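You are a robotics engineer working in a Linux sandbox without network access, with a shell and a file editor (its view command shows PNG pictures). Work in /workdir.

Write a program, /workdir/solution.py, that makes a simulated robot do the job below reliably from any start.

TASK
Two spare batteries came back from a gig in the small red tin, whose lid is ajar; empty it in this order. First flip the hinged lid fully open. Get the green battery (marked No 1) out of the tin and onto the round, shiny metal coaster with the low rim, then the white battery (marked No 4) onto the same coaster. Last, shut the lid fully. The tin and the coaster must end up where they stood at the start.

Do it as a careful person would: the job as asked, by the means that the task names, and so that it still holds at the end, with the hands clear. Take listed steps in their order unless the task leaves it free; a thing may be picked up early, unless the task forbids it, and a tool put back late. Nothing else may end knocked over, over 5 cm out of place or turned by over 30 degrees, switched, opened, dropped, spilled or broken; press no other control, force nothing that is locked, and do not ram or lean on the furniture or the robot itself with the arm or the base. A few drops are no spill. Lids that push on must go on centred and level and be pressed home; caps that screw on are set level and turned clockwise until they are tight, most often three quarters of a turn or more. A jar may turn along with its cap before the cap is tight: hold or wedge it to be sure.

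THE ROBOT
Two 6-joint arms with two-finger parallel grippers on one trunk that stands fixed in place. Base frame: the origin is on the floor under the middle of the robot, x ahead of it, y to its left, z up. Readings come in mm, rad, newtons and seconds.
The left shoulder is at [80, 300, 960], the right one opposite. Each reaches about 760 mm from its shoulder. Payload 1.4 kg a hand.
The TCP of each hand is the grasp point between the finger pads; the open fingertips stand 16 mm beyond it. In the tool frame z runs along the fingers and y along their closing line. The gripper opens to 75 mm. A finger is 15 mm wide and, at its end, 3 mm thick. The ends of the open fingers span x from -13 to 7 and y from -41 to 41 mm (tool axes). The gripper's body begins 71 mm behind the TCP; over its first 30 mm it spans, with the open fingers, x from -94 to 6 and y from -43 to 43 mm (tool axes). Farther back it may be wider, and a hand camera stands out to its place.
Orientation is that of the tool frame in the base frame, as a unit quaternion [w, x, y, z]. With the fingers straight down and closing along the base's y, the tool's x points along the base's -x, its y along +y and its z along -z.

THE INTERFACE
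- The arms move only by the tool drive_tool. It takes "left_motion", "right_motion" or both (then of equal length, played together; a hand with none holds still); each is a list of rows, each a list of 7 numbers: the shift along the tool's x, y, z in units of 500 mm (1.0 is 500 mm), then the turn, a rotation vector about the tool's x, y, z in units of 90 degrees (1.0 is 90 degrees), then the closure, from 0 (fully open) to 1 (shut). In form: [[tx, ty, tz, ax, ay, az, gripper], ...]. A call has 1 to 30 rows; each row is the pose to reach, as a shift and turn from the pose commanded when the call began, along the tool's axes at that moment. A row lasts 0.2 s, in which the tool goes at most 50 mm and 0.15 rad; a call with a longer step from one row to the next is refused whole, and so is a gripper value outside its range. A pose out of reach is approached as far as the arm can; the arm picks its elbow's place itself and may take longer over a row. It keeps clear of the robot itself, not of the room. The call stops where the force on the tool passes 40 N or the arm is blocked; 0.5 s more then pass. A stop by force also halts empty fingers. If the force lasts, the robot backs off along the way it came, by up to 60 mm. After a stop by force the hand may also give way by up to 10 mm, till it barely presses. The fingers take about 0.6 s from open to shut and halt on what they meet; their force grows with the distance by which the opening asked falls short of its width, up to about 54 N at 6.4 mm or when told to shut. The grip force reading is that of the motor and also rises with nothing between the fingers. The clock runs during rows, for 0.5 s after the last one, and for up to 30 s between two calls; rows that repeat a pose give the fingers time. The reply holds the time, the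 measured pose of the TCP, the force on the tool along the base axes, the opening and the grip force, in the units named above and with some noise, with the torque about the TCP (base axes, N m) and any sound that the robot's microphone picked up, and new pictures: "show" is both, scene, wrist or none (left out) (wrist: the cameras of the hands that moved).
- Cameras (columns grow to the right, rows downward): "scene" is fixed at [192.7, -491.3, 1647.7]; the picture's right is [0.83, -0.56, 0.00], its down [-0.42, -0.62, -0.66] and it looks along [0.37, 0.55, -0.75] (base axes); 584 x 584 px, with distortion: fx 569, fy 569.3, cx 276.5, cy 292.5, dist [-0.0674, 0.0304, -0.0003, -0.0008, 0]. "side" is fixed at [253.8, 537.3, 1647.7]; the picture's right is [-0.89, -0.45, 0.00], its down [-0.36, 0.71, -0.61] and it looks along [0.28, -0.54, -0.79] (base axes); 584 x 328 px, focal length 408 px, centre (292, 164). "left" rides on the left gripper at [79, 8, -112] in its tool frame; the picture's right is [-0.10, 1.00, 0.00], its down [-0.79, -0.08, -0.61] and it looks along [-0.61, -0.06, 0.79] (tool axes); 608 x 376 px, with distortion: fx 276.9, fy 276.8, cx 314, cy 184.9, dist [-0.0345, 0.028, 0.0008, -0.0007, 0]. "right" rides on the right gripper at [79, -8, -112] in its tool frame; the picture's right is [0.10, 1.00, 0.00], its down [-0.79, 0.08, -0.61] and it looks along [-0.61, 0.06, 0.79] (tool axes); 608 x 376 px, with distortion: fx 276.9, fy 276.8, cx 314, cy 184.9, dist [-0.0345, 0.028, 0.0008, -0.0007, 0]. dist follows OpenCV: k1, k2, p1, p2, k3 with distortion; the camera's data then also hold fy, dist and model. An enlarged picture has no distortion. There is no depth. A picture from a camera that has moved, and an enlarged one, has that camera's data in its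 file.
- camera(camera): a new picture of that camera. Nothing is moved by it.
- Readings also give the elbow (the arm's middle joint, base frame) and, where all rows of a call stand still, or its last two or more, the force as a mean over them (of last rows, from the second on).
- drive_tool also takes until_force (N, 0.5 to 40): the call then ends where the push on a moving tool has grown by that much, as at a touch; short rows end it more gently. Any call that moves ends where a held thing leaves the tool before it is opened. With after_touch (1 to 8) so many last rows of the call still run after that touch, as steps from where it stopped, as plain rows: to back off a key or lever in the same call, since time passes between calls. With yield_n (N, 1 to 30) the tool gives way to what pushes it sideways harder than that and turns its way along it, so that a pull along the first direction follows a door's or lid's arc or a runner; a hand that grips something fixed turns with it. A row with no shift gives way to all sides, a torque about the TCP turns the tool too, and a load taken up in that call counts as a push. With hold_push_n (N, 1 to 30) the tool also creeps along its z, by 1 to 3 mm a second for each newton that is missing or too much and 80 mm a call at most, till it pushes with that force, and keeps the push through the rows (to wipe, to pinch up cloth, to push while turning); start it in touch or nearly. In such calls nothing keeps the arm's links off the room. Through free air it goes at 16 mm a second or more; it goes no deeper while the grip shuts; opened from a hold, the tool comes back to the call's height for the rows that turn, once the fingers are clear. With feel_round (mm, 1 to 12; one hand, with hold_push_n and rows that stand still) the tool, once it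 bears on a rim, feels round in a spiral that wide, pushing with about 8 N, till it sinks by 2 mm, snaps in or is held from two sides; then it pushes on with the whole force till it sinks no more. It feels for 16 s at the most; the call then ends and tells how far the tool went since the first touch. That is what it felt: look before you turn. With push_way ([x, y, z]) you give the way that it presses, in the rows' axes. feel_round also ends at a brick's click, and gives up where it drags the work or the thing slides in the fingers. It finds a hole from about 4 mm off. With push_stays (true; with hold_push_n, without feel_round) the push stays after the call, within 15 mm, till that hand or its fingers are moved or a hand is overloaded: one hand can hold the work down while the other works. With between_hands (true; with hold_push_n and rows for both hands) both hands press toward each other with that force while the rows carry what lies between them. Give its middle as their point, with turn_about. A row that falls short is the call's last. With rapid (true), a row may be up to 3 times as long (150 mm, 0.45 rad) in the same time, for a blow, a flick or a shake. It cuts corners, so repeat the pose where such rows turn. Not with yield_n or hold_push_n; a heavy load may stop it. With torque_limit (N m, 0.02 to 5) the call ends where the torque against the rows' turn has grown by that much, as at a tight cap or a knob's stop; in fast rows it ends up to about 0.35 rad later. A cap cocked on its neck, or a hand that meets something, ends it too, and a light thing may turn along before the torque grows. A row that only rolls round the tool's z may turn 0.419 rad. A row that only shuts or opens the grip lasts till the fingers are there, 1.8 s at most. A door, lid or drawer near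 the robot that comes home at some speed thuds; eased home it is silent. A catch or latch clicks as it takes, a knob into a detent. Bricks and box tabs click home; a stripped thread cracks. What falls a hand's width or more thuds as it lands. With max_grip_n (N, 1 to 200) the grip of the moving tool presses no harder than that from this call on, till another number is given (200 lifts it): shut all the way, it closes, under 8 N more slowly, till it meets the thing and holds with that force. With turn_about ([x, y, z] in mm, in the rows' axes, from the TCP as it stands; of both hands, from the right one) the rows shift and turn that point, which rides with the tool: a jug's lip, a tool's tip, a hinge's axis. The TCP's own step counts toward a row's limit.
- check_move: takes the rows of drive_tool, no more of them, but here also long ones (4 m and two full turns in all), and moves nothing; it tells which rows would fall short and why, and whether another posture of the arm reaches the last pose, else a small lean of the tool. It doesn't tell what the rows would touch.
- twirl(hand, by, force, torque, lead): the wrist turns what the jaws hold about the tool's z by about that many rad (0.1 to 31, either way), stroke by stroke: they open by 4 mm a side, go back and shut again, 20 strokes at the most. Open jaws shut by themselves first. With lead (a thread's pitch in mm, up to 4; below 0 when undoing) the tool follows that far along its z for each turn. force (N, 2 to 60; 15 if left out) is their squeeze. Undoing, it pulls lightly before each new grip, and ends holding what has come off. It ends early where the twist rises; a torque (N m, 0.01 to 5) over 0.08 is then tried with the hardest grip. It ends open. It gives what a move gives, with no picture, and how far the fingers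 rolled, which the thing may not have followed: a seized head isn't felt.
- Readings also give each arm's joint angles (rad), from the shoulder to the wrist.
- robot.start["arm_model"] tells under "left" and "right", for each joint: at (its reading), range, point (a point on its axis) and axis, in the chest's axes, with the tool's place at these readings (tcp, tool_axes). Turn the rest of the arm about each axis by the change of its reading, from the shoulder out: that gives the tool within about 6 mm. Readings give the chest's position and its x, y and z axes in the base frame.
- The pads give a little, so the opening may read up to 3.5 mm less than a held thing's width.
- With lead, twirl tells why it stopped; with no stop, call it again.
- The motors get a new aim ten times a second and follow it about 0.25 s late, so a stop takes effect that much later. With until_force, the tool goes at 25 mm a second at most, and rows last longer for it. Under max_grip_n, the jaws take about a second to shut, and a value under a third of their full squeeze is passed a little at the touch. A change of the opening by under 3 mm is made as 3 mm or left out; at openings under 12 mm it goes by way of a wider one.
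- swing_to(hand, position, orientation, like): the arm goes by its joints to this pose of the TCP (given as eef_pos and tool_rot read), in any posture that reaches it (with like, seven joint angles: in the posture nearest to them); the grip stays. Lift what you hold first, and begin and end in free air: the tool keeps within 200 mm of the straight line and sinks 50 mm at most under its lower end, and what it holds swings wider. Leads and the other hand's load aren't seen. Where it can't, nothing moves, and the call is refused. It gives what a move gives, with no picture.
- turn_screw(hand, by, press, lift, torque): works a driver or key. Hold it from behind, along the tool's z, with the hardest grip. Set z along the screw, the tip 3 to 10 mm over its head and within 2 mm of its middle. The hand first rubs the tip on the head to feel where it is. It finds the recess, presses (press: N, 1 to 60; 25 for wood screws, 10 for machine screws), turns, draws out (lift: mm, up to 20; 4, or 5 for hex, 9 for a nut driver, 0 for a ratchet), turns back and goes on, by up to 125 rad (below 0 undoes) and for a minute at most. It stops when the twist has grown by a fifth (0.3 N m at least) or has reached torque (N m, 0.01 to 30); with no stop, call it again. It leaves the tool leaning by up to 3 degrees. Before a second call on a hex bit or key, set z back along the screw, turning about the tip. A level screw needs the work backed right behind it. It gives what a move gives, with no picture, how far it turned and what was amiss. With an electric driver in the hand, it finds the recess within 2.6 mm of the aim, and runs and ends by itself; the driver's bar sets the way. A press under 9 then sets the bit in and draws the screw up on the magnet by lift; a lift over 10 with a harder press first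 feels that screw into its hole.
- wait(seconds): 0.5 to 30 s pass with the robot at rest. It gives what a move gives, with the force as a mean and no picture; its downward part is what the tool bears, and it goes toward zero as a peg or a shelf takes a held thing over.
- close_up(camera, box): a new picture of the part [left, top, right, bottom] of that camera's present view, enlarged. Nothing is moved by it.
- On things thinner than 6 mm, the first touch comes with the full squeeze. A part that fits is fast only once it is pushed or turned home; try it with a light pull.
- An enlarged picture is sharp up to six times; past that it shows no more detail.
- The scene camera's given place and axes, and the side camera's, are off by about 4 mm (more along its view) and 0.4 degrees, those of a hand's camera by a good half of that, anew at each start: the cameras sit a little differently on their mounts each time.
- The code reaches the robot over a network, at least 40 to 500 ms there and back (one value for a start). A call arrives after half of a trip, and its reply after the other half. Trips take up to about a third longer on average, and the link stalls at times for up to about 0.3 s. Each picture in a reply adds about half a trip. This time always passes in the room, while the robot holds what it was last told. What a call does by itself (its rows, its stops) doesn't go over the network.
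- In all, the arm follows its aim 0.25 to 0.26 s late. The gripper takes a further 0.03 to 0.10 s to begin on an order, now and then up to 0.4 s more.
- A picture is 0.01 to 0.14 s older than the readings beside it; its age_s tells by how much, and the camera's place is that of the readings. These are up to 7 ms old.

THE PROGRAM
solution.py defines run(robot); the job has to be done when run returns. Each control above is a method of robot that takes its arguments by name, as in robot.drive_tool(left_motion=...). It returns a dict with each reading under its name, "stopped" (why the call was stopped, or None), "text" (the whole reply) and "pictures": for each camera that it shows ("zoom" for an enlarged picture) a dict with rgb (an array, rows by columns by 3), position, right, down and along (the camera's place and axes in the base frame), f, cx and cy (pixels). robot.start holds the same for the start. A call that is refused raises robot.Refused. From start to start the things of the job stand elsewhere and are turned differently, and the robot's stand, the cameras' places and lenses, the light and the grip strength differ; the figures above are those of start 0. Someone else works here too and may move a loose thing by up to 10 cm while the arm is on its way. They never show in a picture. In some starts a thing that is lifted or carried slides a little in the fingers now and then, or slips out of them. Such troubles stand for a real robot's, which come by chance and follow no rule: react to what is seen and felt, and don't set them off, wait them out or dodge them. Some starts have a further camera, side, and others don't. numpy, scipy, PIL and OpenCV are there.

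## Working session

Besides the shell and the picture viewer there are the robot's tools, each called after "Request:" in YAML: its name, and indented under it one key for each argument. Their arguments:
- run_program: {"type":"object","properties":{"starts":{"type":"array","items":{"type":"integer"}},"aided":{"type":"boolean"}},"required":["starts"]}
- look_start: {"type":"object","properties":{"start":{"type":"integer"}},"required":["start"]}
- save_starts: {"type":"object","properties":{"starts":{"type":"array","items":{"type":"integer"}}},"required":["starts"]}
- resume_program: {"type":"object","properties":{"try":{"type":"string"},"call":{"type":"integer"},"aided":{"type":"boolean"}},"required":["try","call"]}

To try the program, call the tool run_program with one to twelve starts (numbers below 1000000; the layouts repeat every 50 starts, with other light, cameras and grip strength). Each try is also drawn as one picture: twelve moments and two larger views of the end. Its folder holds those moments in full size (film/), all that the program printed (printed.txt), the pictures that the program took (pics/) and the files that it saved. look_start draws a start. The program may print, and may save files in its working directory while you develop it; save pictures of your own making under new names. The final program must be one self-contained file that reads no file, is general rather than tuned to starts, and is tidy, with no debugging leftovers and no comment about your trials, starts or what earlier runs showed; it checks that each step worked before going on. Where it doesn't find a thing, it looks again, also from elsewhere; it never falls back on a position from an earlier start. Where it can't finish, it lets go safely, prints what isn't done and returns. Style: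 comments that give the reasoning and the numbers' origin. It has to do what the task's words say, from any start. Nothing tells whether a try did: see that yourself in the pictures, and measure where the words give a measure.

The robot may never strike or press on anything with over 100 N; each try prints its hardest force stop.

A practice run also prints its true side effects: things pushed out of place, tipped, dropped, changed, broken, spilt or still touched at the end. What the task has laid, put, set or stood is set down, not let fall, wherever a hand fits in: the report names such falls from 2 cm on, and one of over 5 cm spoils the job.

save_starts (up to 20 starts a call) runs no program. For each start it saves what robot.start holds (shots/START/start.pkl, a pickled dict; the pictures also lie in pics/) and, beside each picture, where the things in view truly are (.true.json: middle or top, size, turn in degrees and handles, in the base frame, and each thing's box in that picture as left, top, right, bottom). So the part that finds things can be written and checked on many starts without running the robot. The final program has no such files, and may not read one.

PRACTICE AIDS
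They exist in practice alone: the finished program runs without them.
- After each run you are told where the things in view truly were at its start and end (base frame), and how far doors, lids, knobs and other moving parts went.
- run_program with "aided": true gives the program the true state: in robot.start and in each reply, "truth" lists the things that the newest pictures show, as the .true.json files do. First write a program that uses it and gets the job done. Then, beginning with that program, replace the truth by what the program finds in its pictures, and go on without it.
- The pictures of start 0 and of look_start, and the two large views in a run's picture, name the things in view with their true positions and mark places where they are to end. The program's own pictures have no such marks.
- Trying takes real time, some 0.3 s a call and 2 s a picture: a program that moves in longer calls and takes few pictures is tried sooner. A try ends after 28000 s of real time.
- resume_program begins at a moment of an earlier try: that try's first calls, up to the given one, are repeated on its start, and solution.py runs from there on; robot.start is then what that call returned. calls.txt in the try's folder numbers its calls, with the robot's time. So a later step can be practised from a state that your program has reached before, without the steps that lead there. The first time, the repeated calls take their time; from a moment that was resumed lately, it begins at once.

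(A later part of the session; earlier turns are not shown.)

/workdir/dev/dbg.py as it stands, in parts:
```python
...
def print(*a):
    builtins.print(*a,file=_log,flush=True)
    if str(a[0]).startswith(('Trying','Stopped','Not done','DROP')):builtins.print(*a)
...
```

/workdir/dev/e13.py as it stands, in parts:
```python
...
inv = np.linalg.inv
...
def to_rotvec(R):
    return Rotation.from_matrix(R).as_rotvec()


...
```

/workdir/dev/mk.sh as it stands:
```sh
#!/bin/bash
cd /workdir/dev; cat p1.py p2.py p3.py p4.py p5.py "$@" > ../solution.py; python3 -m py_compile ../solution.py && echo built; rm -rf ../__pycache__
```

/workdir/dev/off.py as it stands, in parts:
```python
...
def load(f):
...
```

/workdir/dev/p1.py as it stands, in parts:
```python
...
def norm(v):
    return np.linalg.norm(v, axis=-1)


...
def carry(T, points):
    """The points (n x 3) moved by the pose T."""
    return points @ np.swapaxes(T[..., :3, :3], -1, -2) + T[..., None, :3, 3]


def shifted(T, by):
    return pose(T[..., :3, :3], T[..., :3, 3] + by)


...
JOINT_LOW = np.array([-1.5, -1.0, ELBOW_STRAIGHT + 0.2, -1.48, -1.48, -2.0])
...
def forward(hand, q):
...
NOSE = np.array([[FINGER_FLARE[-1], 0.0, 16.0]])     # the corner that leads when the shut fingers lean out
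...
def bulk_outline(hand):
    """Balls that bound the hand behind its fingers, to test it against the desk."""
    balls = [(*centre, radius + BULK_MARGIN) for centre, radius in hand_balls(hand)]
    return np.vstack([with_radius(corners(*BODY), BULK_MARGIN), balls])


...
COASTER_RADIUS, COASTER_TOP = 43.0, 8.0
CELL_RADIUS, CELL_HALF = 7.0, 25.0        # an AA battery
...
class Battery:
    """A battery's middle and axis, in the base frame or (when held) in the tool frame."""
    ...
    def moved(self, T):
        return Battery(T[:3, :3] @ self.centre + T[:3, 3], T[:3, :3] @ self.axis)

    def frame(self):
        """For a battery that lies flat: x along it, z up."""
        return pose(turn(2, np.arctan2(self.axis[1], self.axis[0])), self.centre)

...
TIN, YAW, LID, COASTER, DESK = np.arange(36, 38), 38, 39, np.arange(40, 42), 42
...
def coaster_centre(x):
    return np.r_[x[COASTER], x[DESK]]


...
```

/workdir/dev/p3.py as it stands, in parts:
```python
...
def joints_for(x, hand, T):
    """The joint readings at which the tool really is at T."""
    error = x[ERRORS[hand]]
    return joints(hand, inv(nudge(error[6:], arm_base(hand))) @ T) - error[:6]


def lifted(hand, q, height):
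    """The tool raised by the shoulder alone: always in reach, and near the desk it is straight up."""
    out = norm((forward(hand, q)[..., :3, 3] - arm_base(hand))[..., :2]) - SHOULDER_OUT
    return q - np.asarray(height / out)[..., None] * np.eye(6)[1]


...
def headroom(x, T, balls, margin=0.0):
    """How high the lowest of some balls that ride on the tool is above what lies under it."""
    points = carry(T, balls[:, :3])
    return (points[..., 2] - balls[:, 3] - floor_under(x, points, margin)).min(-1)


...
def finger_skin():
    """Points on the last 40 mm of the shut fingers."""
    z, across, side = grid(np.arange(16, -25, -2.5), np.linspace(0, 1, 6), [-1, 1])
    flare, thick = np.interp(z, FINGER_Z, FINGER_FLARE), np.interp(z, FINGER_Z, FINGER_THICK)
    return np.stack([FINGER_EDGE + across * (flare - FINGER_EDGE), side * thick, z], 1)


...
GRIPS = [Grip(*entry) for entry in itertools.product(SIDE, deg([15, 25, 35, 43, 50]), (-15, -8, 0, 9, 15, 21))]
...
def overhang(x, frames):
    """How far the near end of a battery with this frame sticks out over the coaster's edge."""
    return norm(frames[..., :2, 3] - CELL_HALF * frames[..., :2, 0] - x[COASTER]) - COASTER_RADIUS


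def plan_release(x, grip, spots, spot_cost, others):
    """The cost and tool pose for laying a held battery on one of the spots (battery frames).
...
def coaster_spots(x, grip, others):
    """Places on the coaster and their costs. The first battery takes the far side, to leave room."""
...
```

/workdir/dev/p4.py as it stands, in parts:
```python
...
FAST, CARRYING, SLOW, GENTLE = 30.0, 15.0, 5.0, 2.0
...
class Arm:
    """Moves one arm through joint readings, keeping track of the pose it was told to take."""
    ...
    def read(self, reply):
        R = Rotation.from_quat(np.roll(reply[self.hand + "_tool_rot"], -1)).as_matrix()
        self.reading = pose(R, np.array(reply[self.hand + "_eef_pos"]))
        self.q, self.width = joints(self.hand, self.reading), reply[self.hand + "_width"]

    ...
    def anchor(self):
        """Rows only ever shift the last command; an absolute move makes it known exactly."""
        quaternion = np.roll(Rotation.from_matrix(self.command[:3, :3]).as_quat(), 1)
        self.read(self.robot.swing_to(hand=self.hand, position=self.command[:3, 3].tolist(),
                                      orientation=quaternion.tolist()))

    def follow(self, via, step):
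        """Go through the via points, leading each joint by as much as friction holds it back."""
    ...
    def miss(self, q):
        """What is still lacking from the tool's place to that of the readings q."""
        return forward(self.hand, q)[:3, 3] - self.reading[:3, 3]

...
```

```bash
cd /workdir/dev; sed -n 1,260p p1.py
```

```text
"""Empty the pick tin: open its lid, lay both batteries on the coaster, shut the lid.

The arms' readings are off by up to 2 cm and 6 degrees, far more than the 6 mm between
the two batteries. So the program keeps one Kalman estimate of the things' places and of
the arms' errors, and corrects it with every picture by fitting the outlines of the tin
and the coaster, whose sizes are known. Every pose is picked from a grid of candidates by
reach and by clearance. Each step looks first, acts, and repeats till it sees that it is
done; a tin or coaster that has left its place is slid back to it.

Lengths are in mm and angles in rad unless stated otherwise.
"""
import contextlib
import copy
import itertools

import cv2
import numpy as np
from scipy.spatial.distance import cdist
from scipy.spatial.transform import Rotation

deg = np.radians
inv = np.linalg.inv
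UP = np.array([0.0, 0.0, 1.0])


class Mishap(Exception):
    """Something did not go as planned; the step looks again and starts over."""


class Failed(Exception):
    """A step of the job could not be done."""


# ------------------------------------------------------------------------------ geometry
# All of these take single values or stacks of them.

def norm(v):
    return np.linalg.norm(v, axis=-1)


def unit(v):
    return np.asarray(v) / (norm(v)[..., None] + 1e-12)


def turn(axis, angle):
    """Rotation about axis 0 (x), 1 (y) or 2 (z)."""
    i, j = (axis + 1) % 3, (axis + 2) % 3
    R = np.zeros(np.shape(angle) + (3, 3))
    R[..., axis, axis] = 1
    R[..., i, i] = R[..., j, j] = np.cos(angle)
    R[..., j, i], R[..., i, j] = np.sin(angle), -np.sin(angle)
    return R


def from_rotvec(v):
    return Rotation.from_rotvec(v).as_matrix()


def to_rotvec(R):
    return Rotation.from_matrix(R).as_rotvec()


def pose(R, p):
    T = np.zeros(np.broadcast_shapes(R.shape[:-2], np.shape(p)[:-1]) + (4, 4))
    T[..., :3, :3], T[..., :3, 3], T[..., 3, 3] = R, p, 1
    return T


def carry(T, points):
    """The points (n x 3) moved by the pose T."""
    return points @ np.swapaxes(T[..., :3, :3], -1, -2) + T[..., None, :3, 3]


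def shifted(T, by):
    return pose(T[..., :3, :3], T[..., :3, 3] + by)


def nudge(six, about):
    """A small shift and turn about a point, as a pose."""
    R = from_rotvec(six[3:])
    return pose(R, six[:3] + about - R @ about)


def grid(*axes):
    """All combinations of the values, one array for each argument."""
    return [a.ravel() for a in np.meshgrid(*axes, indexing="ij")]


def corners(low, high):
    return np.array(list(itertools.product(*zip(low, high))), float)


def attitude(heading, lean, roll=0.0):
    """Fingers down, leaned out toward a heading, then rolled about their own axis."""
    return turn(2, heading) @ turn(1, np.pi - lean) @ turn(2, roll)


# ---------------------------------------------------------------------------- the robot
# Link sizes and joint ranges as robot.start["arm_model"] gives them. The six joints are
# counted as: heading, shoulder, elbow, wrist pitch, wrist sideways, roll.

SIDE = {"left": 1.0, "right": -1.0}
UPPER_ARM, FOREARM, WRIST_LINK, SHOULDER_OUT = 264.0, 252.2, 74.1, 20.0
ELBOW_STRAIGHT = 0.24
WRIST_TO_TCP = np.array([44.0, 0.0, 166.2])
# 0.05 rad inside the ranges, and the elbow 0.2 rad (3 mm) short of straight, where it would flip.
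JOINT_LOW = np.array([-1.5, -1.0, ELBOW_STRAIGHT + 0.2, -1.48, -1.48, -2.0])
JOINT_HIGH = np.array([1.5, 1.6, 3.0, 1.48, 1.48, 2.0])
LONGEST_SPAN = np.sqrt(UPPER_ARM**2 + FOREARM**2 + 2 * UPPER_ARM * FOREARM * np.cos(0.18))
FULL_WIDTH = 75.0


def arm_base(hand):
    return np.array([60.0, 300.0 * SIDE[hand], 960.0])


def forward(hand, q):
    heading, shoulder, elbow, pitch, sideways, roll = np.moveaxis(q, -1, 0)
    fore, wrist = shoulder + elbow - ELBOW_STRAIGHT, shoulder + elbow + pitch
    links = ((UPPER_ARM, shoulder), (FOREARM, fore), (WRIST_LINK, wrist))
    out = SHOULDER_OUT + sum(length * np.sin(a) for length, a in links)
    up = sum(length * np.cos(a) for length, a in links)
    centre = np.stack([out * np.cos(heading), out * np.sin(heading), up], -1)
    R = turn(2, heading) @ turn(1, wrist) @ turn(0, -sideways) @ turn(2, roll)
    return pose(R, arm_base(hand) + centre + R @ WRIST_TO_TCP)


def joints(hand, T):
    """Joint angles for a tool pose. Beyond reach they fall short of it, with the elbow just past its limit."""
    R = T[..., :3, :3]
    x, y, z = np.moveaxis(T[..., :3, 3] - R @ WRIST_TO_TCP - arm_base(hand), -1, 0)
    heading = np.arctan2(y, x)
    S = turn(2, -heading) @ R
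    wrist = np.arctan2(S[..., 0, 2], S[..., 2, 2]) % (2 * np.pi)
    sideways = np.arcsin(np.clip(S[..., 1, 2], -1, 1))
    roll = np.arctan2(S[..., 1, 0], S[..., 1, 1])
    out = np.hypot(x, y) - SHOULDER_OUT - WRIST_LINK * np.sin(wrist)
    up = z - WRIST_LINK * np.cos(wrist)
    span, slope = np.minimum(np.hypot(out, up), LONGEST_SPAN), np.arctan2(out, up)

    def angle_at(near, far):
        return np.arccos(np.clip((near**2 + span**2 - far**2) / (2 * near * span), -1, 1))

    shoulder = slope - angle_at(UPPER_ARM, FOREARM)
    elbow = slope + angle_at(FOREARM, UPPER_ARM) - shoulder + ELBOW_STRAIGHT
    return np.stack([heading, shoulder, elbow, wrist - shoulder - elbow, sideways, roll], -1)


def camera_mount(hand):
    """A hand camera's nominal pose in the tool frame (columns: right, down, along)."""
    along = unit([-0.61, -0.0595 * SIDE[hand], 0.79])
    right = unit(np.cross(along, UP))
    return pose(np.stack([right, np.cross(along, right), along], 1), [79.4, 7.8 * SIDE[hand], -112.6])


# A finger's shape in the tool frame, measured in side and front pictures of the gripper:
# its edge toward the camera is straight, the other edge flares, and it thickens from 3 mm.
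FINGER_Z = np.array([-64.0, -58, -50, -37, -27, -12, 3, 16])
FINGER_FLARE = np.array([-94.0, -94, -75, -52, -44, -32, -19, -7])
FINGER_THICK = np.array([21.0, 21, 21, 17, 13, 7.5, 5, 3])
FINGER_EDGE = 6.5
FINGERTIP = np.array([0.0, 0.0, 16.0])
NOSE = np.array([[FINGER_FLARE[-1], 0.0, 16.0]])     # the corner that leads when the shut fingers lean out
BODY = np.array([[-94.0, -43, -92], [8, 43, -62]])
# The wrist motors and the camera's cube as (centre, radius) balls.
BALLS = [(np.array([-44.0, 0, z]), 32.0) for z in (-115, -155, -195, -235)]
CAMERA_BALL = 17.0
# The body and camera sit 60 to 150 mm behind the tips, where a degree or two of error
# shows, so they count as this much bigger than they are.
BULK_MARGIN = 4.0


def finger_slices(width):
    """Corners of the fingers' cross-sections: finger x slice x 4 x 3."""
    return np.array([[[(x, side * (width / 2 + y), z) for x in (flare, FINGER_EDGE) for y in (0, thick)]
                      for z, flare, thick in zip(FINGER_Z, FINGER_FLARE, FINGER_THICK)]
                     for side in (-1, 1)])


def hand_balls(hand):
    mount = camera_mount(hand)
    cube = mount[:3, 3] - 11 * mount[:3, 2]
    stalk = [(np.array([x, 0, -125.0]), 8.0) for x in (0, 20, 40, 60)]
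    return BALLS + stalk + [(cube, CAMERA_BALL)]


def with_radius(points, radius):
    """Points as balls (x, y, z, radius)."""
    return np.column_stack([points, np.full(len(points), radius)])


def finger_outline(width):
    return with_radius(finger_slices(width).reshape(-1, 3), 0.0)


def bulk_outline(hand):
    """Balls that bound the hand behind its fingers, to test it against the desk."""
    balls = [(*centre, radius + BULK_MARGIN) for centre, radius in hand_balls(hand)]
    return np.vstack([with_radius(corners(*BODY), BULK_MARGIN), balls])


def hand_distance(hand, width, points):
    """Distance of points (tool frame) from the hand; below zero inside it."""
    def solid(*faces):
        outside = np.sqrt(sum(np.maximum(f, 0)**2 for f in faces))
        return outside + np.minimum(np.maximum.reduce(faces), 0)

    x, y, z = np.moveaxis(points, -1, 0)
    gap = np.abs(y) - width / 2
    # 0.76 and 0.95 are the cosines of the flare's and the back's slopes.
    finger = solid(np.maximum(x - FINGER_EDGE, 0.76 * (np.interp(z, FINGER_Z, FINGER_FLARE) - x)),
                   np.maximum(-gap, 0.95 * (gap - np.interp(z, FINGER_Z, FINGER_THICK))),
                   np.maximum(z - FINGER_Z[-1], FINGER_Z[0] - z))
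    bulk = solid(*(np.maximum(low - v, v - high) for v, low, high in zip((x, y, z), *BODY)))
    for (cx, cy, cz), radius in hand_balls(hand):
        bulk = np.minimum(bulk, np.sqrt((x - cx)**2 + (y - cy)**2 + (z - cz)**2) - radius)
    return np.minimum(finger, bulk - BULK_MARGIN)


# --------------------------------------------------------------------------- the things
# Sizes as fitted to close-ups from many sides. The tin's frame: origin under its middle,
# x along the hinge, y toward the hinge. The lid's frame: the same when shut, but with its
# origin on the hinge.

TIN_BOX = np.array([[-45.0, -30, 0], [45, 30, 19.4]])
TIN_FLOOR = 2.0
HINGE = np.array([0.0, 32, 21])
LID_BOXES = np.array([[[-47.4, -64.3, -0.6], [47.4, 0.5, 0.7]],      # plate
                      [[-47.4, -64.3, -7.1], [47.4, -63.3, 0.7]],    # front skirt
                      [[-11.6, -68.8, -1.0], [11.6, -63.3, 0.5]]])   # thumb tab
LID_AJAR, LID_OPEN = deg(30), deg(114)    # the hinge's stop is at 115 degrees
# What lies on the coaster rests level with its rim, which therefore stops nothing from rolling off.
COASTER_RADIUS, COASTER_TOP = 43.0, 8.0
CELL_RADIUS, CELL_HALF = 7.0, 25.0        # an AA battery
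DESK_HEIGHT = 933.0                       # only the first guess: the estimate refines it


def lid_frame(angle):
    return pose(turn(0, -np.asarray(angle)), HINGE)


def circle(radius, z, count):
    a = np.arange(count) * 2 * np.pi / count
    return np.stack([radius * np.cos(a), radius * np.sin(a), np.full(count, z)], 1)


def box_edges(box, step):
    """Points along a box's twelve edges, and each one's edge direction."""
    points, directions = [], []
    for axis, size in enumerate(box[1] - box[0]):
        count = int(size / step)
        for others, k in itertools.product(itertools.product((0, 1), repeat=2), range(count)):
            points.append(box[0] + np.insert(np.array(others, float), axis, (k + 0.5) / count) * (box[1] - box[0]))
            directions.append(np.eye(3)[axis])
    return np.array(points), np.array(directions)


class Battery:
    """A battery's middle and axis, in the base frame or (when held) in the tool frame."""
```

```bash
cd /workdir/runs/046_start402; grep -n "stop\|TEXT" log.txt | grep -v "heard: thud" | head; n=$(grep -n "Trying" log.txt | head -1 | cut -d: -f1); sed -n "$((n-22)),$((n+8))p" log.txt | cut -c1-260; ls; grep -n "36[0-9]\.\|37[0-9]\." calls.txt | cut -c1-200 | head -30
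```

```text
173:TEXT stops so far: 1, the hardest at 40 N | stopped in row 21 (left hand): the force on the tool passed its limit at 40 N (the readings are from after the stop); the commanded pose is now the measured one
175:Trying again: the left arm stopped in row 21 (left hand): the force on the tool passed its limit at 40 N (the readings are from after the stop); the commanded pose is now the measured one
176:TEXT stops so far: 1, the hardest at 40 N
178:TEXT stops so far: 1, the hardest at 40 N
179:TEXT stops so far: 1, the hardest at 40 N
184:TEXT stops so far: 1, the hardest at 40 N
190:TEXT stops so far: 1, the hardest at 40 N
193:TEXT stops so far: 1, the hardest at 40 N
195:TEXT stops so far: 1, the hardest at 40 N
196:TEXT stops so far: 1, the hardest at 40 N
  [54] white 1.01 mat [582.5  -3.  938. ] yaw -16 true [589.   0. 940.] 0.6s
PICK white cost 4.9 w 32.0 at [554.9   4.7 946.2]
    open 32.0 -> 31.5 t 321.3
    left to [556.2  -1.7 995.7] miss [ 0.1 -0.7  1.9] w 31.5 t 327.2 F [4.1, -2.4, 1.1]
    left to [557.2  -2.4 961.7] miss [-0.3 -0.2 -1.7] w 31.5 t 330.8 F [-4.3, 3.8, 0.3]
    open 0.0 -> 13.0 t 332.9
    left to [556.2  -1.7 995.7] miss [0.6 0.1 2.8] w 13.0 t 336.5 F [3.6, -1.9, 0.1]
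LAY white cost 13.4 at [725.5  11.4 946. ] yaw 8 twist -31 slope 0
    left to [ 696.7    9.  1005.4] miss [ 1.3 -0.5  6.7] w 13.0 t 340.9 F [-10.2, 4.0, -3.9]
  [55] fit coaster left q 0.60 s 1.2 tin [615.2 100.5] yaw -39.7 lid 114.4 co [754.2  -3.7] desk 930.9 0.1s
    left to [ 697.3    8.8 1007.6] miss [0.3 0.6 4.5] w 13.0 t 343.7 F [-10.9, 5.0, -2.6]
    open 0.0 -> 13.7 t 345.6
    left to [698.7   8.2 973.6] miss [-2.4  1.3 -3.4] w 13.7 t 348.9 F [5.5, -2.6, 2.7]
    open 17.8 -> 17.4 t 351.9
    open 27.0 -> 27.5 t 355.1
    left to [678.8   5.  977.6] miss [-0.6  0.2  1.5] w 27.5 t 360.7 F [8.8, -3.6, 1.4]
    open 0.0 -> 0.0 t 363.2
    left to [680.    3.4 974.8] miss [ 0.7  0.8 -1.3] w 0.0 t 365.4 F [-14.1, 5.9, -2.2]
    left to [680.    3.4 974.8] miss [ 0.1 -0.5  6.6] w 0.0 t 367.2 F [2.8, -1.0, 1.2]
    left to [680.    3.4 974.8] miss [-0.1 -0.2  1.5] w 0.0 t 369.1 F [-3.0, 2.7, -1.7]
TEXT stops so far: 1, the hardest at 40 N | stopped in row 21 (left hand): the force on the tool passed its limit at 40 N (the readings are from after the stop); the commanded pose is now the measured one
    left to [702.1   7.1 974.7] miss [-1.   3.  11.9] w 0.0 t 374.4 F [8.5, -4.0, -0.7]
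Trying again: the left arm stopped in row 21 (left hand): the force on the tool passed its limit at 40 N (the readings are from after the stop); the commanded pose is now the measured one
TEXT stops so far: 1, the hardest at 40 N
    left to [702.6   4.3 987.8] miss [  1.4  -0.9 -15.2] w 0.0 t 377.3 F [6.6, -3.1, 0.8]
TEXT stops so far: 1, the hardest at 40 N
TEXT stops so far: 1, the hardest at 40 N
    left to [ 656.4   53.3 1061.8] miss [  2.   -1.8 -10.5] w 75.0 t 385.3 F [3.9, -0.8, -0.4]
  [56] fit coaster left q 0.94 s 1.3 tin [615.1 100.5] yaw -39.6 lid 114.4 co [753.5  -5.1] desk 930.9 0.1s
  [57] green 0.86 coaster [732.4 -20.3 945.9] yaw 17 true [739. -18. 948.] 0.6s
  [58] white 0.87 coaster [733.4   2.6 945.9] yaw -5 true [740.   4. 948.] 0.5s
calls.txt
d01_tin_scene.jpg
d02_tin_scene.jpg
d03_tin_side.jpg
d04_coaster_scene.jpg
d05_coaster_scene.jpg
d06_coaster_side.jpg
d07_tin_left.jpg
d08_tin_left.jpg
d09_tin_left.jpg
d10_tin_left.jpg
d11_tin_left.jpg
d12_tin_left.jpg
d13_tin_left.jpg
d14_tin_left.jpg
d15_tin_left.jpg
d16_tin_left.jpg
d17_tin_left.jpg
d18_b_green.jpg
d19_b_white.jpg
d20_coaster_left.jpg
d21_tin_left.jpg
d22_b_green.jpg
d23_b_white.jpg
d24_tin_left.jpg
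d25_tin_left.jpg
d26_coaster_left.jpg
d27_b_green.jpg
d28_coaster_left.jpg
d29_tin_left.jpg
d30_coaster_left.jpg
d31_b_green.jpg
d32_coaster_left.jpg
d33_coaster_left.jpg
d34_coaster_left.jpg
d35_b_green.jpg
d36_coaster_left.jpg
d37_b_green.jpg
d38_tin_left.jpg
d39_b_white.jpg
d40_coaster_left.jpg
d41_b_green.jpg
d42_tin_left.jpg
d43_b_white.jpg
d44_tin_left.jpg
d45_coaster_left.jpg
d46_b_green.jpg
d47_tin_left.jpg
d48_coaster_left.jpg
d49_b_white.jpg
d50_coaster_left.jpg
d51_b_green.jpg
d52_tin_left.jpg
d53_coaster_left.jpg
d54_b_white.jpg
d55_coaster_left.jpg
d56_coaster_left.jpg
d57_b_green.jpg
d58_b_white.jpg
d59_coaster_left.jpg
d60_b_green.jpg
d61_b_white.jpg
d62_tin_left.jpg
d63_tin_left.jpg
d64_tin_left.jpg
d65_tin_left.jpg
d66_tin_left.jpg
d67_tin_left.jpg
d68_tin_left.jpg
d69_tin_left.jpg
d70_tin_left.jpg
d71_coaster_left.jpg
d72_b_green.jpg
d73_b_white.jpg
d74_coaster_left.jpg
d75_b_green.jpg
d76_b_white.jpg
film
film.png
log.txt
pics
printed.txt
solution.py
v01.pkl
v02.pkl
v03.pkl
v04.pkl
v05.pkl
v06.pkl
v07.pkl
v08.pkl
v09.pkl
v10.pkl
v11.pkl
v12.pkl
v13.pkl
v14.pkl
v15.pkl
v16.pkl
v17.pkl
v18.pkl
v19.pkl
v20.pkl
v21.pkl
v22.pkl
v23.pkl
v24.pkl
v25.pkl
v26.pkl
v27.pkl
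v28.pkl
v29.pkl
v30.pkl
v31.pkl
v32.pkl
v33.pkl
v34.pkl
v35.pkl
v36.pkl
v37.pkl
v38.pkl
v39.pkl
v40.pkl
v41.pkl
v42.pkl
v43.pkl
v44.pkl
v45.pkl
v46.pkl
v47.pkl
v48.pkl
v49.pkl
v50.pkl
v51.pkl
v52.pkl
v53.pkl
v54.pkl
v55.pkl
v56.pkl
v57.pkl
v58.pkl
v59.pkl
v60.pkl
v61.pkl
v62.pkl
v63.pkl
v64.pkl
v65.pkl
v66.pkl
v67.pkl
v68.pkl
v69.pkl
v70.pkl
v71.pkl
v72.pkl
v73.pkl
v74.pkl
v75.pkl
v76.pkl
156:156 360.7 s drive_tool
157:157 363.2 s drive_tool
158:158 365.4 s drive_tool
159:159 367.2 s drive_tool
160:160 369.1 s drive_tool
161:161 374.4 s drive_tool
162:162 377.3 s drive_tool
```

```bash
cd /workdir/dev; cat > t_push.py <<'EOF'
import sys,pickle
sys.path.insert(0,'/workdir')
exec(open('p1.py').read()+open('p2.py').read()+open('p3.py').read()+open('p4.py').read())
np.set_printoptions(suppress=True,linewidth=200,precision=3)
d=pickle.load(open('/workdir/runs/046_start402/v55.pkl','rb'))
x=d['fitted'][0];print(d['q'],d['held'],d['batteries'])
others=[Battery(*b) for b in d['batteries'].values()]
for g in GRIPS:
    if g.hand=='left' and norm(g.battery.centre-d['held'][0])<0.1:break
print(GRIPS.index(g),g.overlap)
c,T=plan_release(x,g,*coaster_spots(x,g,others),others)
q=joints_for(x,'left',T);print(c,q,forward('left',q)[:3,3])
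laid=g.battery.moved(T).frame()
way,push=laid[:3,0],min(overhang(x,laid)+5,g.overlap+4);print(overhang(x,laid),push)
end=np.r_[(laid[:3,3]-CELL_HALF*way)[:2],coaster_centre(x)[2]+COASTER_TOP+CELL_RADIUS]
touching=shifted(T,np.minimum(end-carry(T,NOSE)[0],[np.inf,np.inf,0]))
Q=joints_for(x,'left',shifted(touching,np.outer([-6,push,push-8],way)));print(Q,forward('left',Q)[:,:3,3]);print(JOINT_LOW)
print(carry(touching,finger_skin())[:,2].min()-x[DESK], headroom(x,touching,bulk_outline('left')))
EOF
python3 t_push.py; sed -n 150,165p /workdir/runs/046_start402/calls.txt
```

```text
[-0.414  1.057  0.56   0.431  0.123 -0.774] (array([-12.092,   0.   ,  27.267]), array([-0.643,  0.   ,  0.766])) {'green': (array([732.27 , -16.779, 945.955]), array([0.948, 0.317, 0.   ]))}
29 13.095779926519644
13.822055075892766 [-0.415  1.116  0.508  0.454  0.127 -0.781] [698.64    8.263 977.597]
11.424259296751138 16.42425929675114
[[-0.436  0.972  0.794  0.314  0.145 -0.793]
 [-0.414  1.168  0.417  0.493  0.127 -0.78 ]
 [-0.422  1.074  0.6    0.405  0.133 -0.785]] [[680.001   3.438 974.752]
 [702.146   7.071 974.727]
 [694.276   5.764 974.747]]
[-1.5  -1.    0.44 -1.48 -1.48 -2.  ]
4.590404433666777 4.150526778077165
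150 345.6 s drive_tool
151 348.9 s drive_tool
152 350.0 s drive_tool
153 351.9 s drive_tool
154 353.8 s wait
155 355.1 s drive_tool
156 360.7 s drive_tool
157 363.2 s drive_tool
158 365.4 s drive_tool
159 367.2 s drive_tool
160 369.1 s drive_tool
161 374.4 s drive_tool
162 377.3 s drive_tool
163 383.3 s drive_tool
164 385.3 s drive_tool
165 385.7 s close_up
```

```bash
cd /workdir/runs/046_start402; sed -n '176,260p' log.txt | grep -v "stops so far" | cut -c1-170; grep -l "stopped in row" /workdir/runs/*/log.txt /workdir/runs/*/printed.txt 2>/dev/null
```

```text
    left to [702.6   4.3 987.8] miss [  1.4  -0.9 -15.2] w 0.0 t 377.3 F [6.6, -3.1, 0.8]
    left to [ 656.4   53.3 1061.8] miss [  2.   -1.8 -10.5] w 75.0 t 385.3 F [3.9, -0.8, -0.4]
  [56] fit coaster left q 0.94 s 1.3 tin [615.1 100.5] yaw -39.6 lid 114.4 co [753.5  -5.1] desk 930.9 0.1s
  [57] green 0.86 coaster [732.4 -20.3 945.9] yaw 17 true [739. -18. 948.] 0.6s
  [58] white 0.87 coaster [733.4   2.6 945.9] yaw -5 true [740.   4. 948.] 0.5s
    left to [ 655.2   50.3 1061.7] miss [ 1.5 -2.7 -5.5] w 75.0 t 389.0 F [1.0, 0.1, 0.0]
  [59] fit coaster left q 0.97 s 0.5 tin [615.1 100.5] yaw -39.6 lid 114.4 co [753.5  -5.2] desk 930.9 0.1s
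  [60] green 0.85 coaster [732.4 -20.4 945.9] yaw 17 true [739. -18. 948.] 0.3s
  [61] white 1.03 coaster [733.4   2.5 945.9] yaw -5 true [740.   4. 948.] 0.6s
Done: lay the white battery on the coaster
    left to [ 568.3  111.6 1062.6] miss [  3.   -3.  -11.5] w 75.0 t 394.1 F [4.8, -3.7, 1.9]
  [62] fit tin left q 1.00 s 0.9 tin [615.6 100.4] yaw -39.8 lid 114.9 co [753.5  -5.3] desk 930.9 0.1s
    open 0.0 -> 0.0 t 401.4
    left to [ 609.3  208.7 1033.3] miss [ 2.7 -1.5 -9.4] w 0.0 t 410.3 F [-3.5, -0.4, -0.9]
  [63] fit tin left q 0.99 s 1.4 tin [615.2 100.4] yaw -39.8 lid 114.9 co [753.4  -5.3] desk 930.9 0.1s
    left to [ 609.   208.4 1031.4] miss [ 1.8 -0.2 -8.5] w 0.0 t 413.3 F [-6.3, -0.8, -0.8]
    left to [ 609.   208.4 1031.4] miss [ 1.5 -0.2 -8.4] w 0.0 t 415.2 F [-0.2, 0.2, 1.4]
    left to [ 609.   208.4 1031.4] miss [ 1.4 -0.2 -8.2] w 0.0 t 417.1 F [-0.2, 0.9, 1.6]
  [64] fit tin left q 0.99 s 1.2 tin [615.2 100.4] yaw -39.9 lid 114.7 co [753.4  -5.3] desk 930.9 0.1s
    left to [ 608.7  206.7 1031.2] miss [ 2.7 -1.8 -3.4] w 0.0 t 419.8 F [-6.1, -0.6, -1.8]
    left to [ 608.7  206.7 1031.2] miss [ 0.  -1.8 -9.5] w 0.0 t 421.8 F [-4.1, -0.5, -0.4]
    left to [ 608.7  206.7 1031.2] miss [ 0.5 -1.8 -5.6] w 0.0 t 423.7 F [1.2, 1.0, -0.2]
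    left to [ 636.3  172.7 1007.2] miss [  2.3  -2.4 -12.9] w 0.0 t 428.0 F [-6.4, 0.4, -0.2]
    left to [ 636.3  172.7 1007.2] miss [ -0.3  -1.7 -16.6] w 0.0 t 430.2 F [-0.7, 1.2, 2.0]
    left to [ 636.3  172.7 1007.2] miss [ 1.3 -2.1 -6.7] w 0.0 t 432.6 F [-7.4, 0.0, -1.5]
    left to [ 636.3  172.7 1007.2] miss [ 0.8 -1.9 -9.2] w 0.0 t 434.5 F [-4.1, 0.3, -0.9]
    left to [586.1 112.2 992.2] miss [  0.6  -2.6 -11.6] w 0.0 t 442.6 F [5.5, 0.7, 1.6]
    left to [584.6 110.3 975.6] miss [  0.5  -2.4 -12.6] w 0.0 t 447.2 F [-1.0, 0.8, 1.8]
    left to [ 556.2  146.5 1015.8] miss [  0.1  -1.7 -11.8] w 0.0 t 451.9 F [4.5, -0.3, -0.1]
    left to [ 568.3  142.2 1051.1] miss [  0.9  -3.2 -11.4] w 75.0 t 455.6 F [-5.7, 1.0, -2.6]
  [65] fit tin left q 1.00 s 0.6 tin [614.2 100. ] yaw -38.8 lid 6.9 co [753.4  -5.3] desk 930.9 0.1s
    open 0.0 -> 0.2 t 462.5
    left to [ 575.   109.4 1032.6] miss [-0.4 -1.6 -6.6] w 0.2 t 470.4 F [-1.3, 0.9, -0.1]
  [66] fit tin left q 1.00 s 1.0 tin [614.4  99.9] yaw -38.9 lid 7.3 co [753.5  -5.3] desk 930.8 0.1s
    left to [ 575.6  109.8 1033.4] miss [ 0.3 -0.9 -5.7] w 0.2 t 473.1 F [-0.2, -0.7, 1.1]
    left to [ 575.6  109.8 1033.4] miss [ 0.6 -0.8 -4.3] w 0.2 t 475.0 F [2.3, -0.4, 0.9]
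    left to [ 575.6  109.8 1033.4] miss [ 1.  -0.4 -4.2] w 0.2 t 476.8 F [-1.4, 0.7, -0.6]
    left to [601.8  90.9 995.1] miss [  1.2  -3.3 -13.9] w 0.2 t 480.9 F [-4.2, 1.7, -1.4]
    left to [601.8  90.9 995.1] miss [ -1.2  -1.6 -15.7] w 0.2 t 483.3 F [-2.4, 1.1, 0.6]
    left to [601.8  90.9 995.1] miss [  1.1  -0.6 -10.3] w 0.2 t 485.7 F [-2.7, 1.1, -0.1]
    left to [601.8  90.9 995.1] miss [ 2.3 -1.1 -9.9] w 0.2 t 487.8 F [-4.7, 2.1, -0.8]
    left to [601.5  90.5 991.1] miss [ 1.3 -1.5 -8.4] w 0.2 t 489.9 F [0.6, 0.4, 0.9]
    left to [601.   89.8 980.3] miss [ 1.2 -1.7 -8.2] w 0.2 t 493.5 F [-0.4, 1.1, 1.0]
    left to [ 573.4  110.4 1030.3] miss [  0.4  -1.2 -11.5] w 0.2 t 498.0 F [5.6, -2.0, 0.6]
    left to [ 567.   109.4 1061.3] miss [  1.1  -2.9 -12. ] w 75.0 t 501.8 F [-3.9, 1.7, -2.8]
  [67] fit tin left q 1.00 s 0.3 tin [614.7  99.7] yaw -38.7 lid 4.8 co [753.5  -5.3] desk 930.8 0.1s
    open 0.0 -> 0.0 t 508.7
/workdir/runs/045_start256/log.txt
/workdir/runs/046_start402/log.txt
/workdir/runs/046_start444/log.txt
/workdir/runs/004_start0/printed.txt
/workdir/runs/009_start21/printed.txt
/workdir/runs/045_start256/printed.txt
/workdir/runs/046_start402/printed.txt
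/workdir/runs/046_start444/printed.txt
```

```bash
cd /workdir/runs/046_start402; sed -n '261,330p' log.txt | grep -v "stops so far" | cut -c1-150 | head -60; for r in 045_start256 046_start444; do echo == $r; grep -n -A14 "^Trying.*stopped in row" ../$r/log.txt | grep -v "fit \|\] green\|\] white" | cut -c1-170 | head -34; done
```

```text
    left to [ 575.4  109.2 1031.7] miss [  2.1  -1.8 -11.6] w 0.0 t 512.0 F [4.6, -3.1, 2.3]
  [68] fit tin left q 0.99 s 1.5 tin [614.6 100.1] yaw -38.8 lid 4.6 co [753.4  -5.3] desk 930.8 0.1s
    left to [ 576.3  111.6 1032. ] miss [ 2.3 -0.8 -6.1] w 0.0 t 514.9 F [-0.8, -0.3, 1.4]
    left to [ 576.3  111.6 1032. ] miss [ 0.4 -1.3 -9.4] w 0.0 t 516.9 F [1.5, 0.0, 1.8]
    left to [ 576.3  111.6 1032. ] miss [ 1.7 -0.6 -4.4] w 0.0 t 518.8 F [1.9, -0.1, 1.5]
  [69] fit tin left q 1.00 s 0.8 tin [614.6 100.2] yaw -38.8 lid 4.5 co [753.4  -5.3] desk 930.8 0.1s
    left to [ 576.1  110.6 1031.9] miss [ 1.8 -1.4 -5.2] w 0.0 t 521.5 F [-3.6, 0.8, -2.5]
    left to [ 576.1  110.6 1031.9] miss [  0.4   0.1 -11.4] w 0.0 t 523.4 F [-3.0, 1.4, -1.0]
    left to [ 576.1  110.6 1031.9] miss [ 1.1 -0.2 -5.4] w 0.0 t 525.5 F [-0.8, 0.8, -0.3]
    left to [602.3  91.8 993.6] miss [  1.7  -2.6 -12.3] w 0.0 t 529.9 F [-5.6, 3.7, -2.1]
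    left to [602.3  91.8 993.6] miss [  0.1  -1.2 -12. ] w 0.0 t 532.0 F [1.5, -0.4, 1.5]
    left to [602.3  91.8 993.6] miss [  0.8  -1.4 -11.9] w 0.0 t 534.2 F [-4.7, 3.0, -1.6]
    left to [602.3  91.8 993.6] miss [  0.4  -0.9 -10.7] w 0.0 t 536.3 F [-1.2, 0.4, 2.0]
    left to [602.1  91.5 989.6] miss [ 1.4 -1.6 -7.6] w 0.0 t 538.4 F [-1.5, 0.8, -0.3]
    left to [601.7  91.  980.2] miss [ 0.9 -2.1 -5.4] w 0.0 t 541.8 F [2.3, 0.0, 1.7]
    left to [ 574.6  111.8 1027.5] miss [  1.7  -2.3 -10.4] w 0.0 t 546.3 F [2.3, -1.9, 0.0]
    left to [ 567.7  110.5 1061.2] miss [  0.8  -1.7 -11.8] w 75.0 t 550.0 F [-2.3, 1.5, -0.3]
  [70] fit tin left q 1.00 s 0.4 tin [614.5  99.4] yaw -38.8 lid 0.5 co [753.4  -5.3] desk 930.8 0.1s
Done: shut the lid
    left to [ 654.9   49.2 1059.1] miss [  1.7  -3.6 -15.3] w 75.0 t 553.7 F [-6.0, 2.7, -2.1]
  [71] fit coaster left q 0.97 s 1.0 tin [614.1  98.5] yaw -39.0 lid 0.2 co [753.5  -5.2] desk 930.8 0.1s
  [72] green 0.79 coaster [732.3 -20.3 945.8] yaw 20 true [739. -18. 948.] 0.3s
  [73] white 1.01 coaster [733.4   2.3 945.8] yaw -5 true [740.   4. 948.] 0.6s
    left to [ 655.6   50.8 1060.6] miss [  1.7   0.3 -13. ] w 75.0 t 557.5 F [0.3, 0.3, 1.5]
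  [74] fit coaster left q 0.97 s 0.1 tin [614.2  98.5] yaw -39.0 lid 0.2 co [753.5  -5.2] desk 930.8 0.1s
  [75] green 0.81 coaster [732.6 -20.7 945.8] yaw 18 true [739. -18. 948.] 0.3s
  [76] white 1.00 coaster [733.5   2.3 945.8] yaw -5 true [740.   4. 948.] 0.5s
Done: see that both batteries still lie on the coaster
    left to [ 431.6  299.2 1060. ] miss [ 0.9 -2.3 -9.2] w 75.0 t 564.9 F [3.7, 0.8, 1.7]
== 045_start256
73:Trying again: the left arm stopped in row 9 (left hand): the held thing left the tool; the commanded pose is now the measured one
74-    left to [ 503.   106.8 1017.7] miss [-0.3 -0.7 -2.3] w 0.0 t 126.1 F [3.7, -2.3, -1.1]
75-    left to [ 469.2  117.5 1060.7] miss [-0.9  1.  -2.3] w 75.0 t 131.1 F [1.2, -0.5, -1.7]
79-PLAN left 43/0 -> left 43/0 4.9s
80-    left to [ 512.3  -11.3 1045. ] miss [-0.9  0.3 -2.5] w 75.0 t 139.6 F [-5.1, 3.4, -2.8]
82-    left to [ 485.6  110.6 1066.8] miss [-2.2  1.9 -2.1] w 75.0 t 142.4 F [5.2, -2.1, 2.8]
86-PICK green cost 4.5 w 20.0 at [504.6 113.5 952.5]
87-    open 20.0 -> 20.1 t 146.4
--
135:Trying again: the left arm stopped in row 8 (left hand): the held thing left the tool; the commanded pose is now the measured one
136-    left to [ 506.9   92.5 1017. ] miss [-0.4 -0.1 -0.3] w 0.0 t 222.7 F [2.6, -0.6, -0.8]
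137-    left to [ 511.2  -13.  1044.5] miss [ 0.5 -0.9  1. ] w 75.0 t 228.1 F [-5.8, 3.3, -3.0]
140-    left to [ 491.6   96.6 1031.4] miss [ 0.3 -1.5  0.9] w 75.0 t 231.2 F [4.0, -3.3, 1.9]
143-PLAN left 43/-8 -> left 43/-8 3.0s
144-    left to [ 511.6  -11.6 1044. ] miss [-0.5  1.8  0.7] w 75.0 t 237.4 F [-6.0, 3.9, -2.7]
147-    left to [ 491.7   97.9 1031.1] miss [-0.2 -0.   0.1] w 75.0 t 240.5 F [3.3, -2.4, 1.3]
== 046_start444
190:Trying again: the right arm stopped in row 8 (right hand): the held thing left the tool; the commanded pose is now the measured one
191-    right to [576.8 -24.5 977.5] miss [0.2 0.1 5.4] w 0.7 t 390.6 F [1.9, 1.1, -2.1]
192-    right to [ 641.3 -107.6 1024.4] miss [1.1 0.2 3.4] w 74.6 t 396.1 F [4.7, 3.7, 1.9]
195-    right to [ 526.4   52.9 1024.6] miss [-0.1 -1.9 -1.5] w 74.6 t 400.0 F [-4.0, -4.3, -1.8]
198-    right to [ 642.6 -110.1 1026.4] miss [0.6 1.5 4.4] w 74.6 t 403.9 F [5.8, 2.6, 1.4]
--
232:Trying again: the right arm stopped in row 9 (right hand): the held thing left the tool; the commanded pose is now the measured one
233-    right to [628.  -49.  983.8] miss [0.4 0.4 3.7] w 0.0 t 477.8 F [0.3, 0.0, -1.5]
234-    right to [ 641.5 -109.1 1024.9] miss [-0.  -0.9  2.8] w 74.9 t 483.0 F [4.5, 1.9, 1.4]
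237-    right to [ 526.1   52.4 1025.4] miss [-0.9 -1.8  1.6] w 74.9 t 486.7 F [0.9, 1.0, 1.4]
240-    right to [ 642.3 -109.3 1026.5] miss [3.2 0.3 3.7] w 74.9 t 490.5 F [5.5, 3.7, 1.5]
245-    right to [ 548.3 -103.  1046. ] miss [ 0.7 -0.2  2.3] w 74.9 t 498.8 F [1.2, 0.7, -0.4]
```

```bash
cd /workdir/dev; cat > e_push.py <<'EOF'

def run(robot):
    np.set_printoptions(suppress=True,linewidth=200,precision=3)
    arm=Arm(robot,'left');arm.closure=1.0;arm.raised=True
    print(robot.start['left_joint angles'],arm.q)
    a=np.array([-0.436,0.972,0.794,0.314,0.145,-0.793]);b=np.array([-0.414,1.168,0.417,0.493,0.127,-0.78])
    b2=b+(b-a)*0.06
    last=arm.q.copy()
    for k,s in enumerate(np.linspace(0,1,11)[1:]):
        q=arm.q*0+last+(b2-a)*s
        T=forward('left',q)
        st=inv(arm.command)@T
        row=np.r_[st[:3,3]/500,to_rotvec(st[:3,:3])/(np.pi/2),1].tolist()
        r=robot.drive_tool(left_motion=[row],show='wrist' if k in(0,6,9) else 'none')
        arm.read(r);arm.command=arm.reading if r['stopped'] else T
        print(k,'told',T[:3,3],q[1:4],'at',r['left_eef_pos'],r['left_joint angles'],'F',r['left_force'],r['stopped'])
EOF
./mk.sh e_push.py
```

```text
built
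```

Request:
resume_program:
  try: "046_start402"
  call: 160

```text
start 402: the program ran to its end; ended at 382 s after 10 calls; force stops 0; side effects: none; picture: runs/047_start402/film.png
truly, at the start (base frame, mm): pick tin lid middle [621.0, 101.0, 971.0], turned to 29.6 degrees (shut 0.0, open 115.0); rechargeable battery middle [608.0, 110.0, 942.0], turned -90.0 degrees; metal coaster middle [760.0, -3.0, 937.0], turned 48.0 degrees; rechargeable battery middle [633.0, 89.0, 942.0], turned -90.0 degrees; clear key middle [620.0, 369.0, 946.0], slid to -0.0 (shut 0.0, open 2.0); keypad full stop key middle [620.0, 388.0, 946.0], slid to -0.0 (shut 0.0, open 2.0); keypad zero key middle [620.0, 416.0, 946.0], slid to -0.0 (shut 0.0, open 2.0); keypad enter key middle [640.0, 369.0, 947.0], slid to -0.0 (shut 0.0, open 2.0); keypad three key middle [640.0, 388.0, 947.0], slid to -0.0 (shut 0.0, open 2.0); keypad two key middle [640.0, 406.0, 947.0], slid to -0.0 (shut 0.0, open 2.0); right arrow key middle [620.0, 449.0, 946.0], slid to -0.0 (shut 0.0, open 2.0); keypad equals key middle [661.0, 369.0, 948.0], slid to -0.0 (shut 0.0, open 2.0); keypad one key middle [640.0, 425.0, 947.0], slid to -0.0 (shut 0.0, open 2.0); keypad six key middle [661.0, 388.0, 948.0], slid to -0.0 (shut 0.0, open 2.0); keypad five key middle [661.0, 406.0, 948.0], slid to -0.0 (shut 0.0, open 2.0); mouse pad middle [685.0, -301.0, 934.0], turned -90.0 degrees
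truly, at the end (base frame, mm): pick tin lid middle [650.0, 136.0, 987.0], turned to 114.4 degrees (shut 0.0, open 115.0); rechargeable battery middle [741.0, -23.0, 948.0], turned -72.0 degrees; metal coaster middle [760.0, -3.0, 937.0], turned 48.0 degrees; rechargeable battery middle [729.0, 6.0, 948.0], turned 53.0 degrees; desk mat middle [682.0, 113.0, 932.0], turned -90.0 degrees; pick tin middle [620.0, 100.0, 943.0], turned -40.0 degrees; desk middle [873.0, 84.0, 889.0], slid to 0.1 (shut 0.0, open 170.0); tablet middle [889.0, 109.0, 1091.0], turned -90.0 degrees; speaker key middle [904.0, -138.0, 973.0], slid to -0.0 (shut 0.0, open 2.0); small speaker middle [928.0, -140.0, 965.0], turned -94.0 degrees; mouse pad middle [685.0, -301.0, 934.0], turned -90.0 degrees; earbud case middle [886.0, -194.0, 1058.0], turned -90.0 degrees; earbud case lid middle [888.0, -188.0, 1098.0], turned to -0.0 degrees (shut 0.0, open 95.0); stylus middle [914.0, 118.0, 1194.0], turned -90.0 degrees; calculator key middle [719.0, 369.0, 952.0], slid to -0.0 (shut 0.0, open 2.0); desk shelf middle [1002.0, 98.0, 1036.0], turned -90.0 degrees
truly, parts that move: pick tin lid turns from 0 (shut) to 115 (open) degrees: 29.6 at the start, 29.6 to 114.4 on the way, 114.4 at the end; clear key slides from 0 (shut) to 2 (open) mm: -0 at the start, -0 to -0 on the way, -0 at the end; keypad full stop key slides from 0 (shut) to 2 (open) mm: -0 at the start, -0 to -0 on the way, -0 at the end; keypad zero key slides from 0 (shut) to 2 (open) mm: -0 at the start, -0 to -0 on the way, -0 at the end; keypad enter key slides from 0 (shut) to 2 (open) mm: -0 at the start, -0 to -0 on the way, -0 at the end; keypad three key slides from 0 (shut) to 2 (open) mm: -0 at the start, -0 to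 -0 on the way, -0 at the end; keypad two key slides from 0 (shut) to 2 (open) mm: -0 at the start, -0 to -0 on the way, -0 at the end; right arrow key slides from 0 (shut) to 2 (open) mm: -0 at the start, -0 to -0 on the way, -0 at the end
[0.436, 0.977, 0.0, 0.785, 0.323, 1.719, 0.794] [-0.437  0.977  0.787  0.32   0.149 -0.794]
0 told [683.161   3.538 973.568] [0.997 0.747 0.339] at [682.1, 3.5, 983.6] [0.435, 0.976, 0.0, 0.761, 0.332, 1.717, 0.789] F [-1.9, 0.9, 0.5] None
1 told [686.054   3.667 973.768] [1.018 0.708 0.358] at [685.3, 3.0, 984.5] [0.435, 0.993, 0.0, 0.731, 0.339, 1.717, 0.789] F [-9.5, 4.6, -2.1] None
2 told [688.777   3.887 973.9  ] [1.039 0.668 0.377] at [688.3, 3.1, 985.5] [0.431, 1.014, 0.0, 0.688, 0.36, 1.716, 0.787] F [-13.9, 6.2, -2.8] None
3 told [691.329   4.198 973.966] [1.06  0.628 0.396] at [690.4, 2.4, 986.0] [0.431, 1.037, 0.0, 0.644, 0.379, 1.716, 0.787] F [-12.0, 4.8, -2.6] None
4 told [693.708   4.598 973.964] [1.081 0.588 0.415] at [692.7, 2.3, 986.0] [0.429, 1.056, 0.0, 0.607, 0.396, 1.714, 0.785] F [-11.7, 3.7, -1.7] None
5 told [695.913   5.087 973.896] [1.101 0.548 0.434] at [694.5, 2.8, 984.4] [0.428, 1.073, 0.0, 0.576, 0.414, 1.712, 0.785] F [-13.7, 5.9, -3.2] None
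6 told [697.942   5.664 973.762] [1.122 0.508 0.453] at [697.1, 2.8, 986.9] [0.426, 1.096, 0.0, 0.525, 0.433, 1.709, 0.784] F [-13.6, 6.0, -2.3] None
7 told [699.794   6.328 973.562] [1.143 0.468 0.472] at [698.4, 3.1, 984.9] [0.424, 1.119, 0.0, 0.489, 0.454, 1.709, 0.784] F [8.3, -4.2, 2.1] None
8 told [701.469   7.077 973.296] [1.164 0.428 0.491] at [700.0, 3.8, 983.8] [0.422, 1.127, 0.0, 0.473, 0.459, 1.707, 0.782] F [-13.5, 6.0, -1.6] None
9 told [702.964   7.912 972.966] [1.184 0.388 0.51 ] at [702.5, 4.9, 992.0] [0.419, 1.138, 0.0, 0.435, 0.469, 1.705, 0.782] F [-12.4, 5.2, -1.4] None
```

```bash
cd /workdir/dev; cat > e_push.py <<'EOF'

def run(robot):
    np.set_printoptions(suppress=True,linewidth=200,precision=3)
    arm=Arm(robot,'left');arm.closure=1.0;arm.raised=True
    a=np.array([-0.436,0.972,0.794,0.314,0.145,-0.793]);b=np.array([-0.414,1.168,0.417,0.493,0.127,-0.78])
    arm.follow([lifted('left',arm.q,60)],SLOW)
    arm.anchor()
    # the same push in free air, 40 mm higher, to different elbow angles
    for s in (0.85,0.93,1.0,1.0,1.02):
        try:
            arm.follow([lifted('left',a,40)],SLOW)
            arm.follow([lifted('left',a+(b-a)*s,40)],GENTLE)
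            r=robot.wait(seconds=0.5)
            print(s,(a+(b-a)*s)[2],'at',r['left_eef_pos'],r['left_joint angles'],'F',r['left_force'],arm.miss(lifted('left',a+(b-a)*s,40)))
        except Mishap as m:
            print(s,m,arm.q)
            arm.follow([lifted('left',a,50)],SLOW);arm.anchor()
EOF
./mk.sh e_push.py
```

```text
built
```

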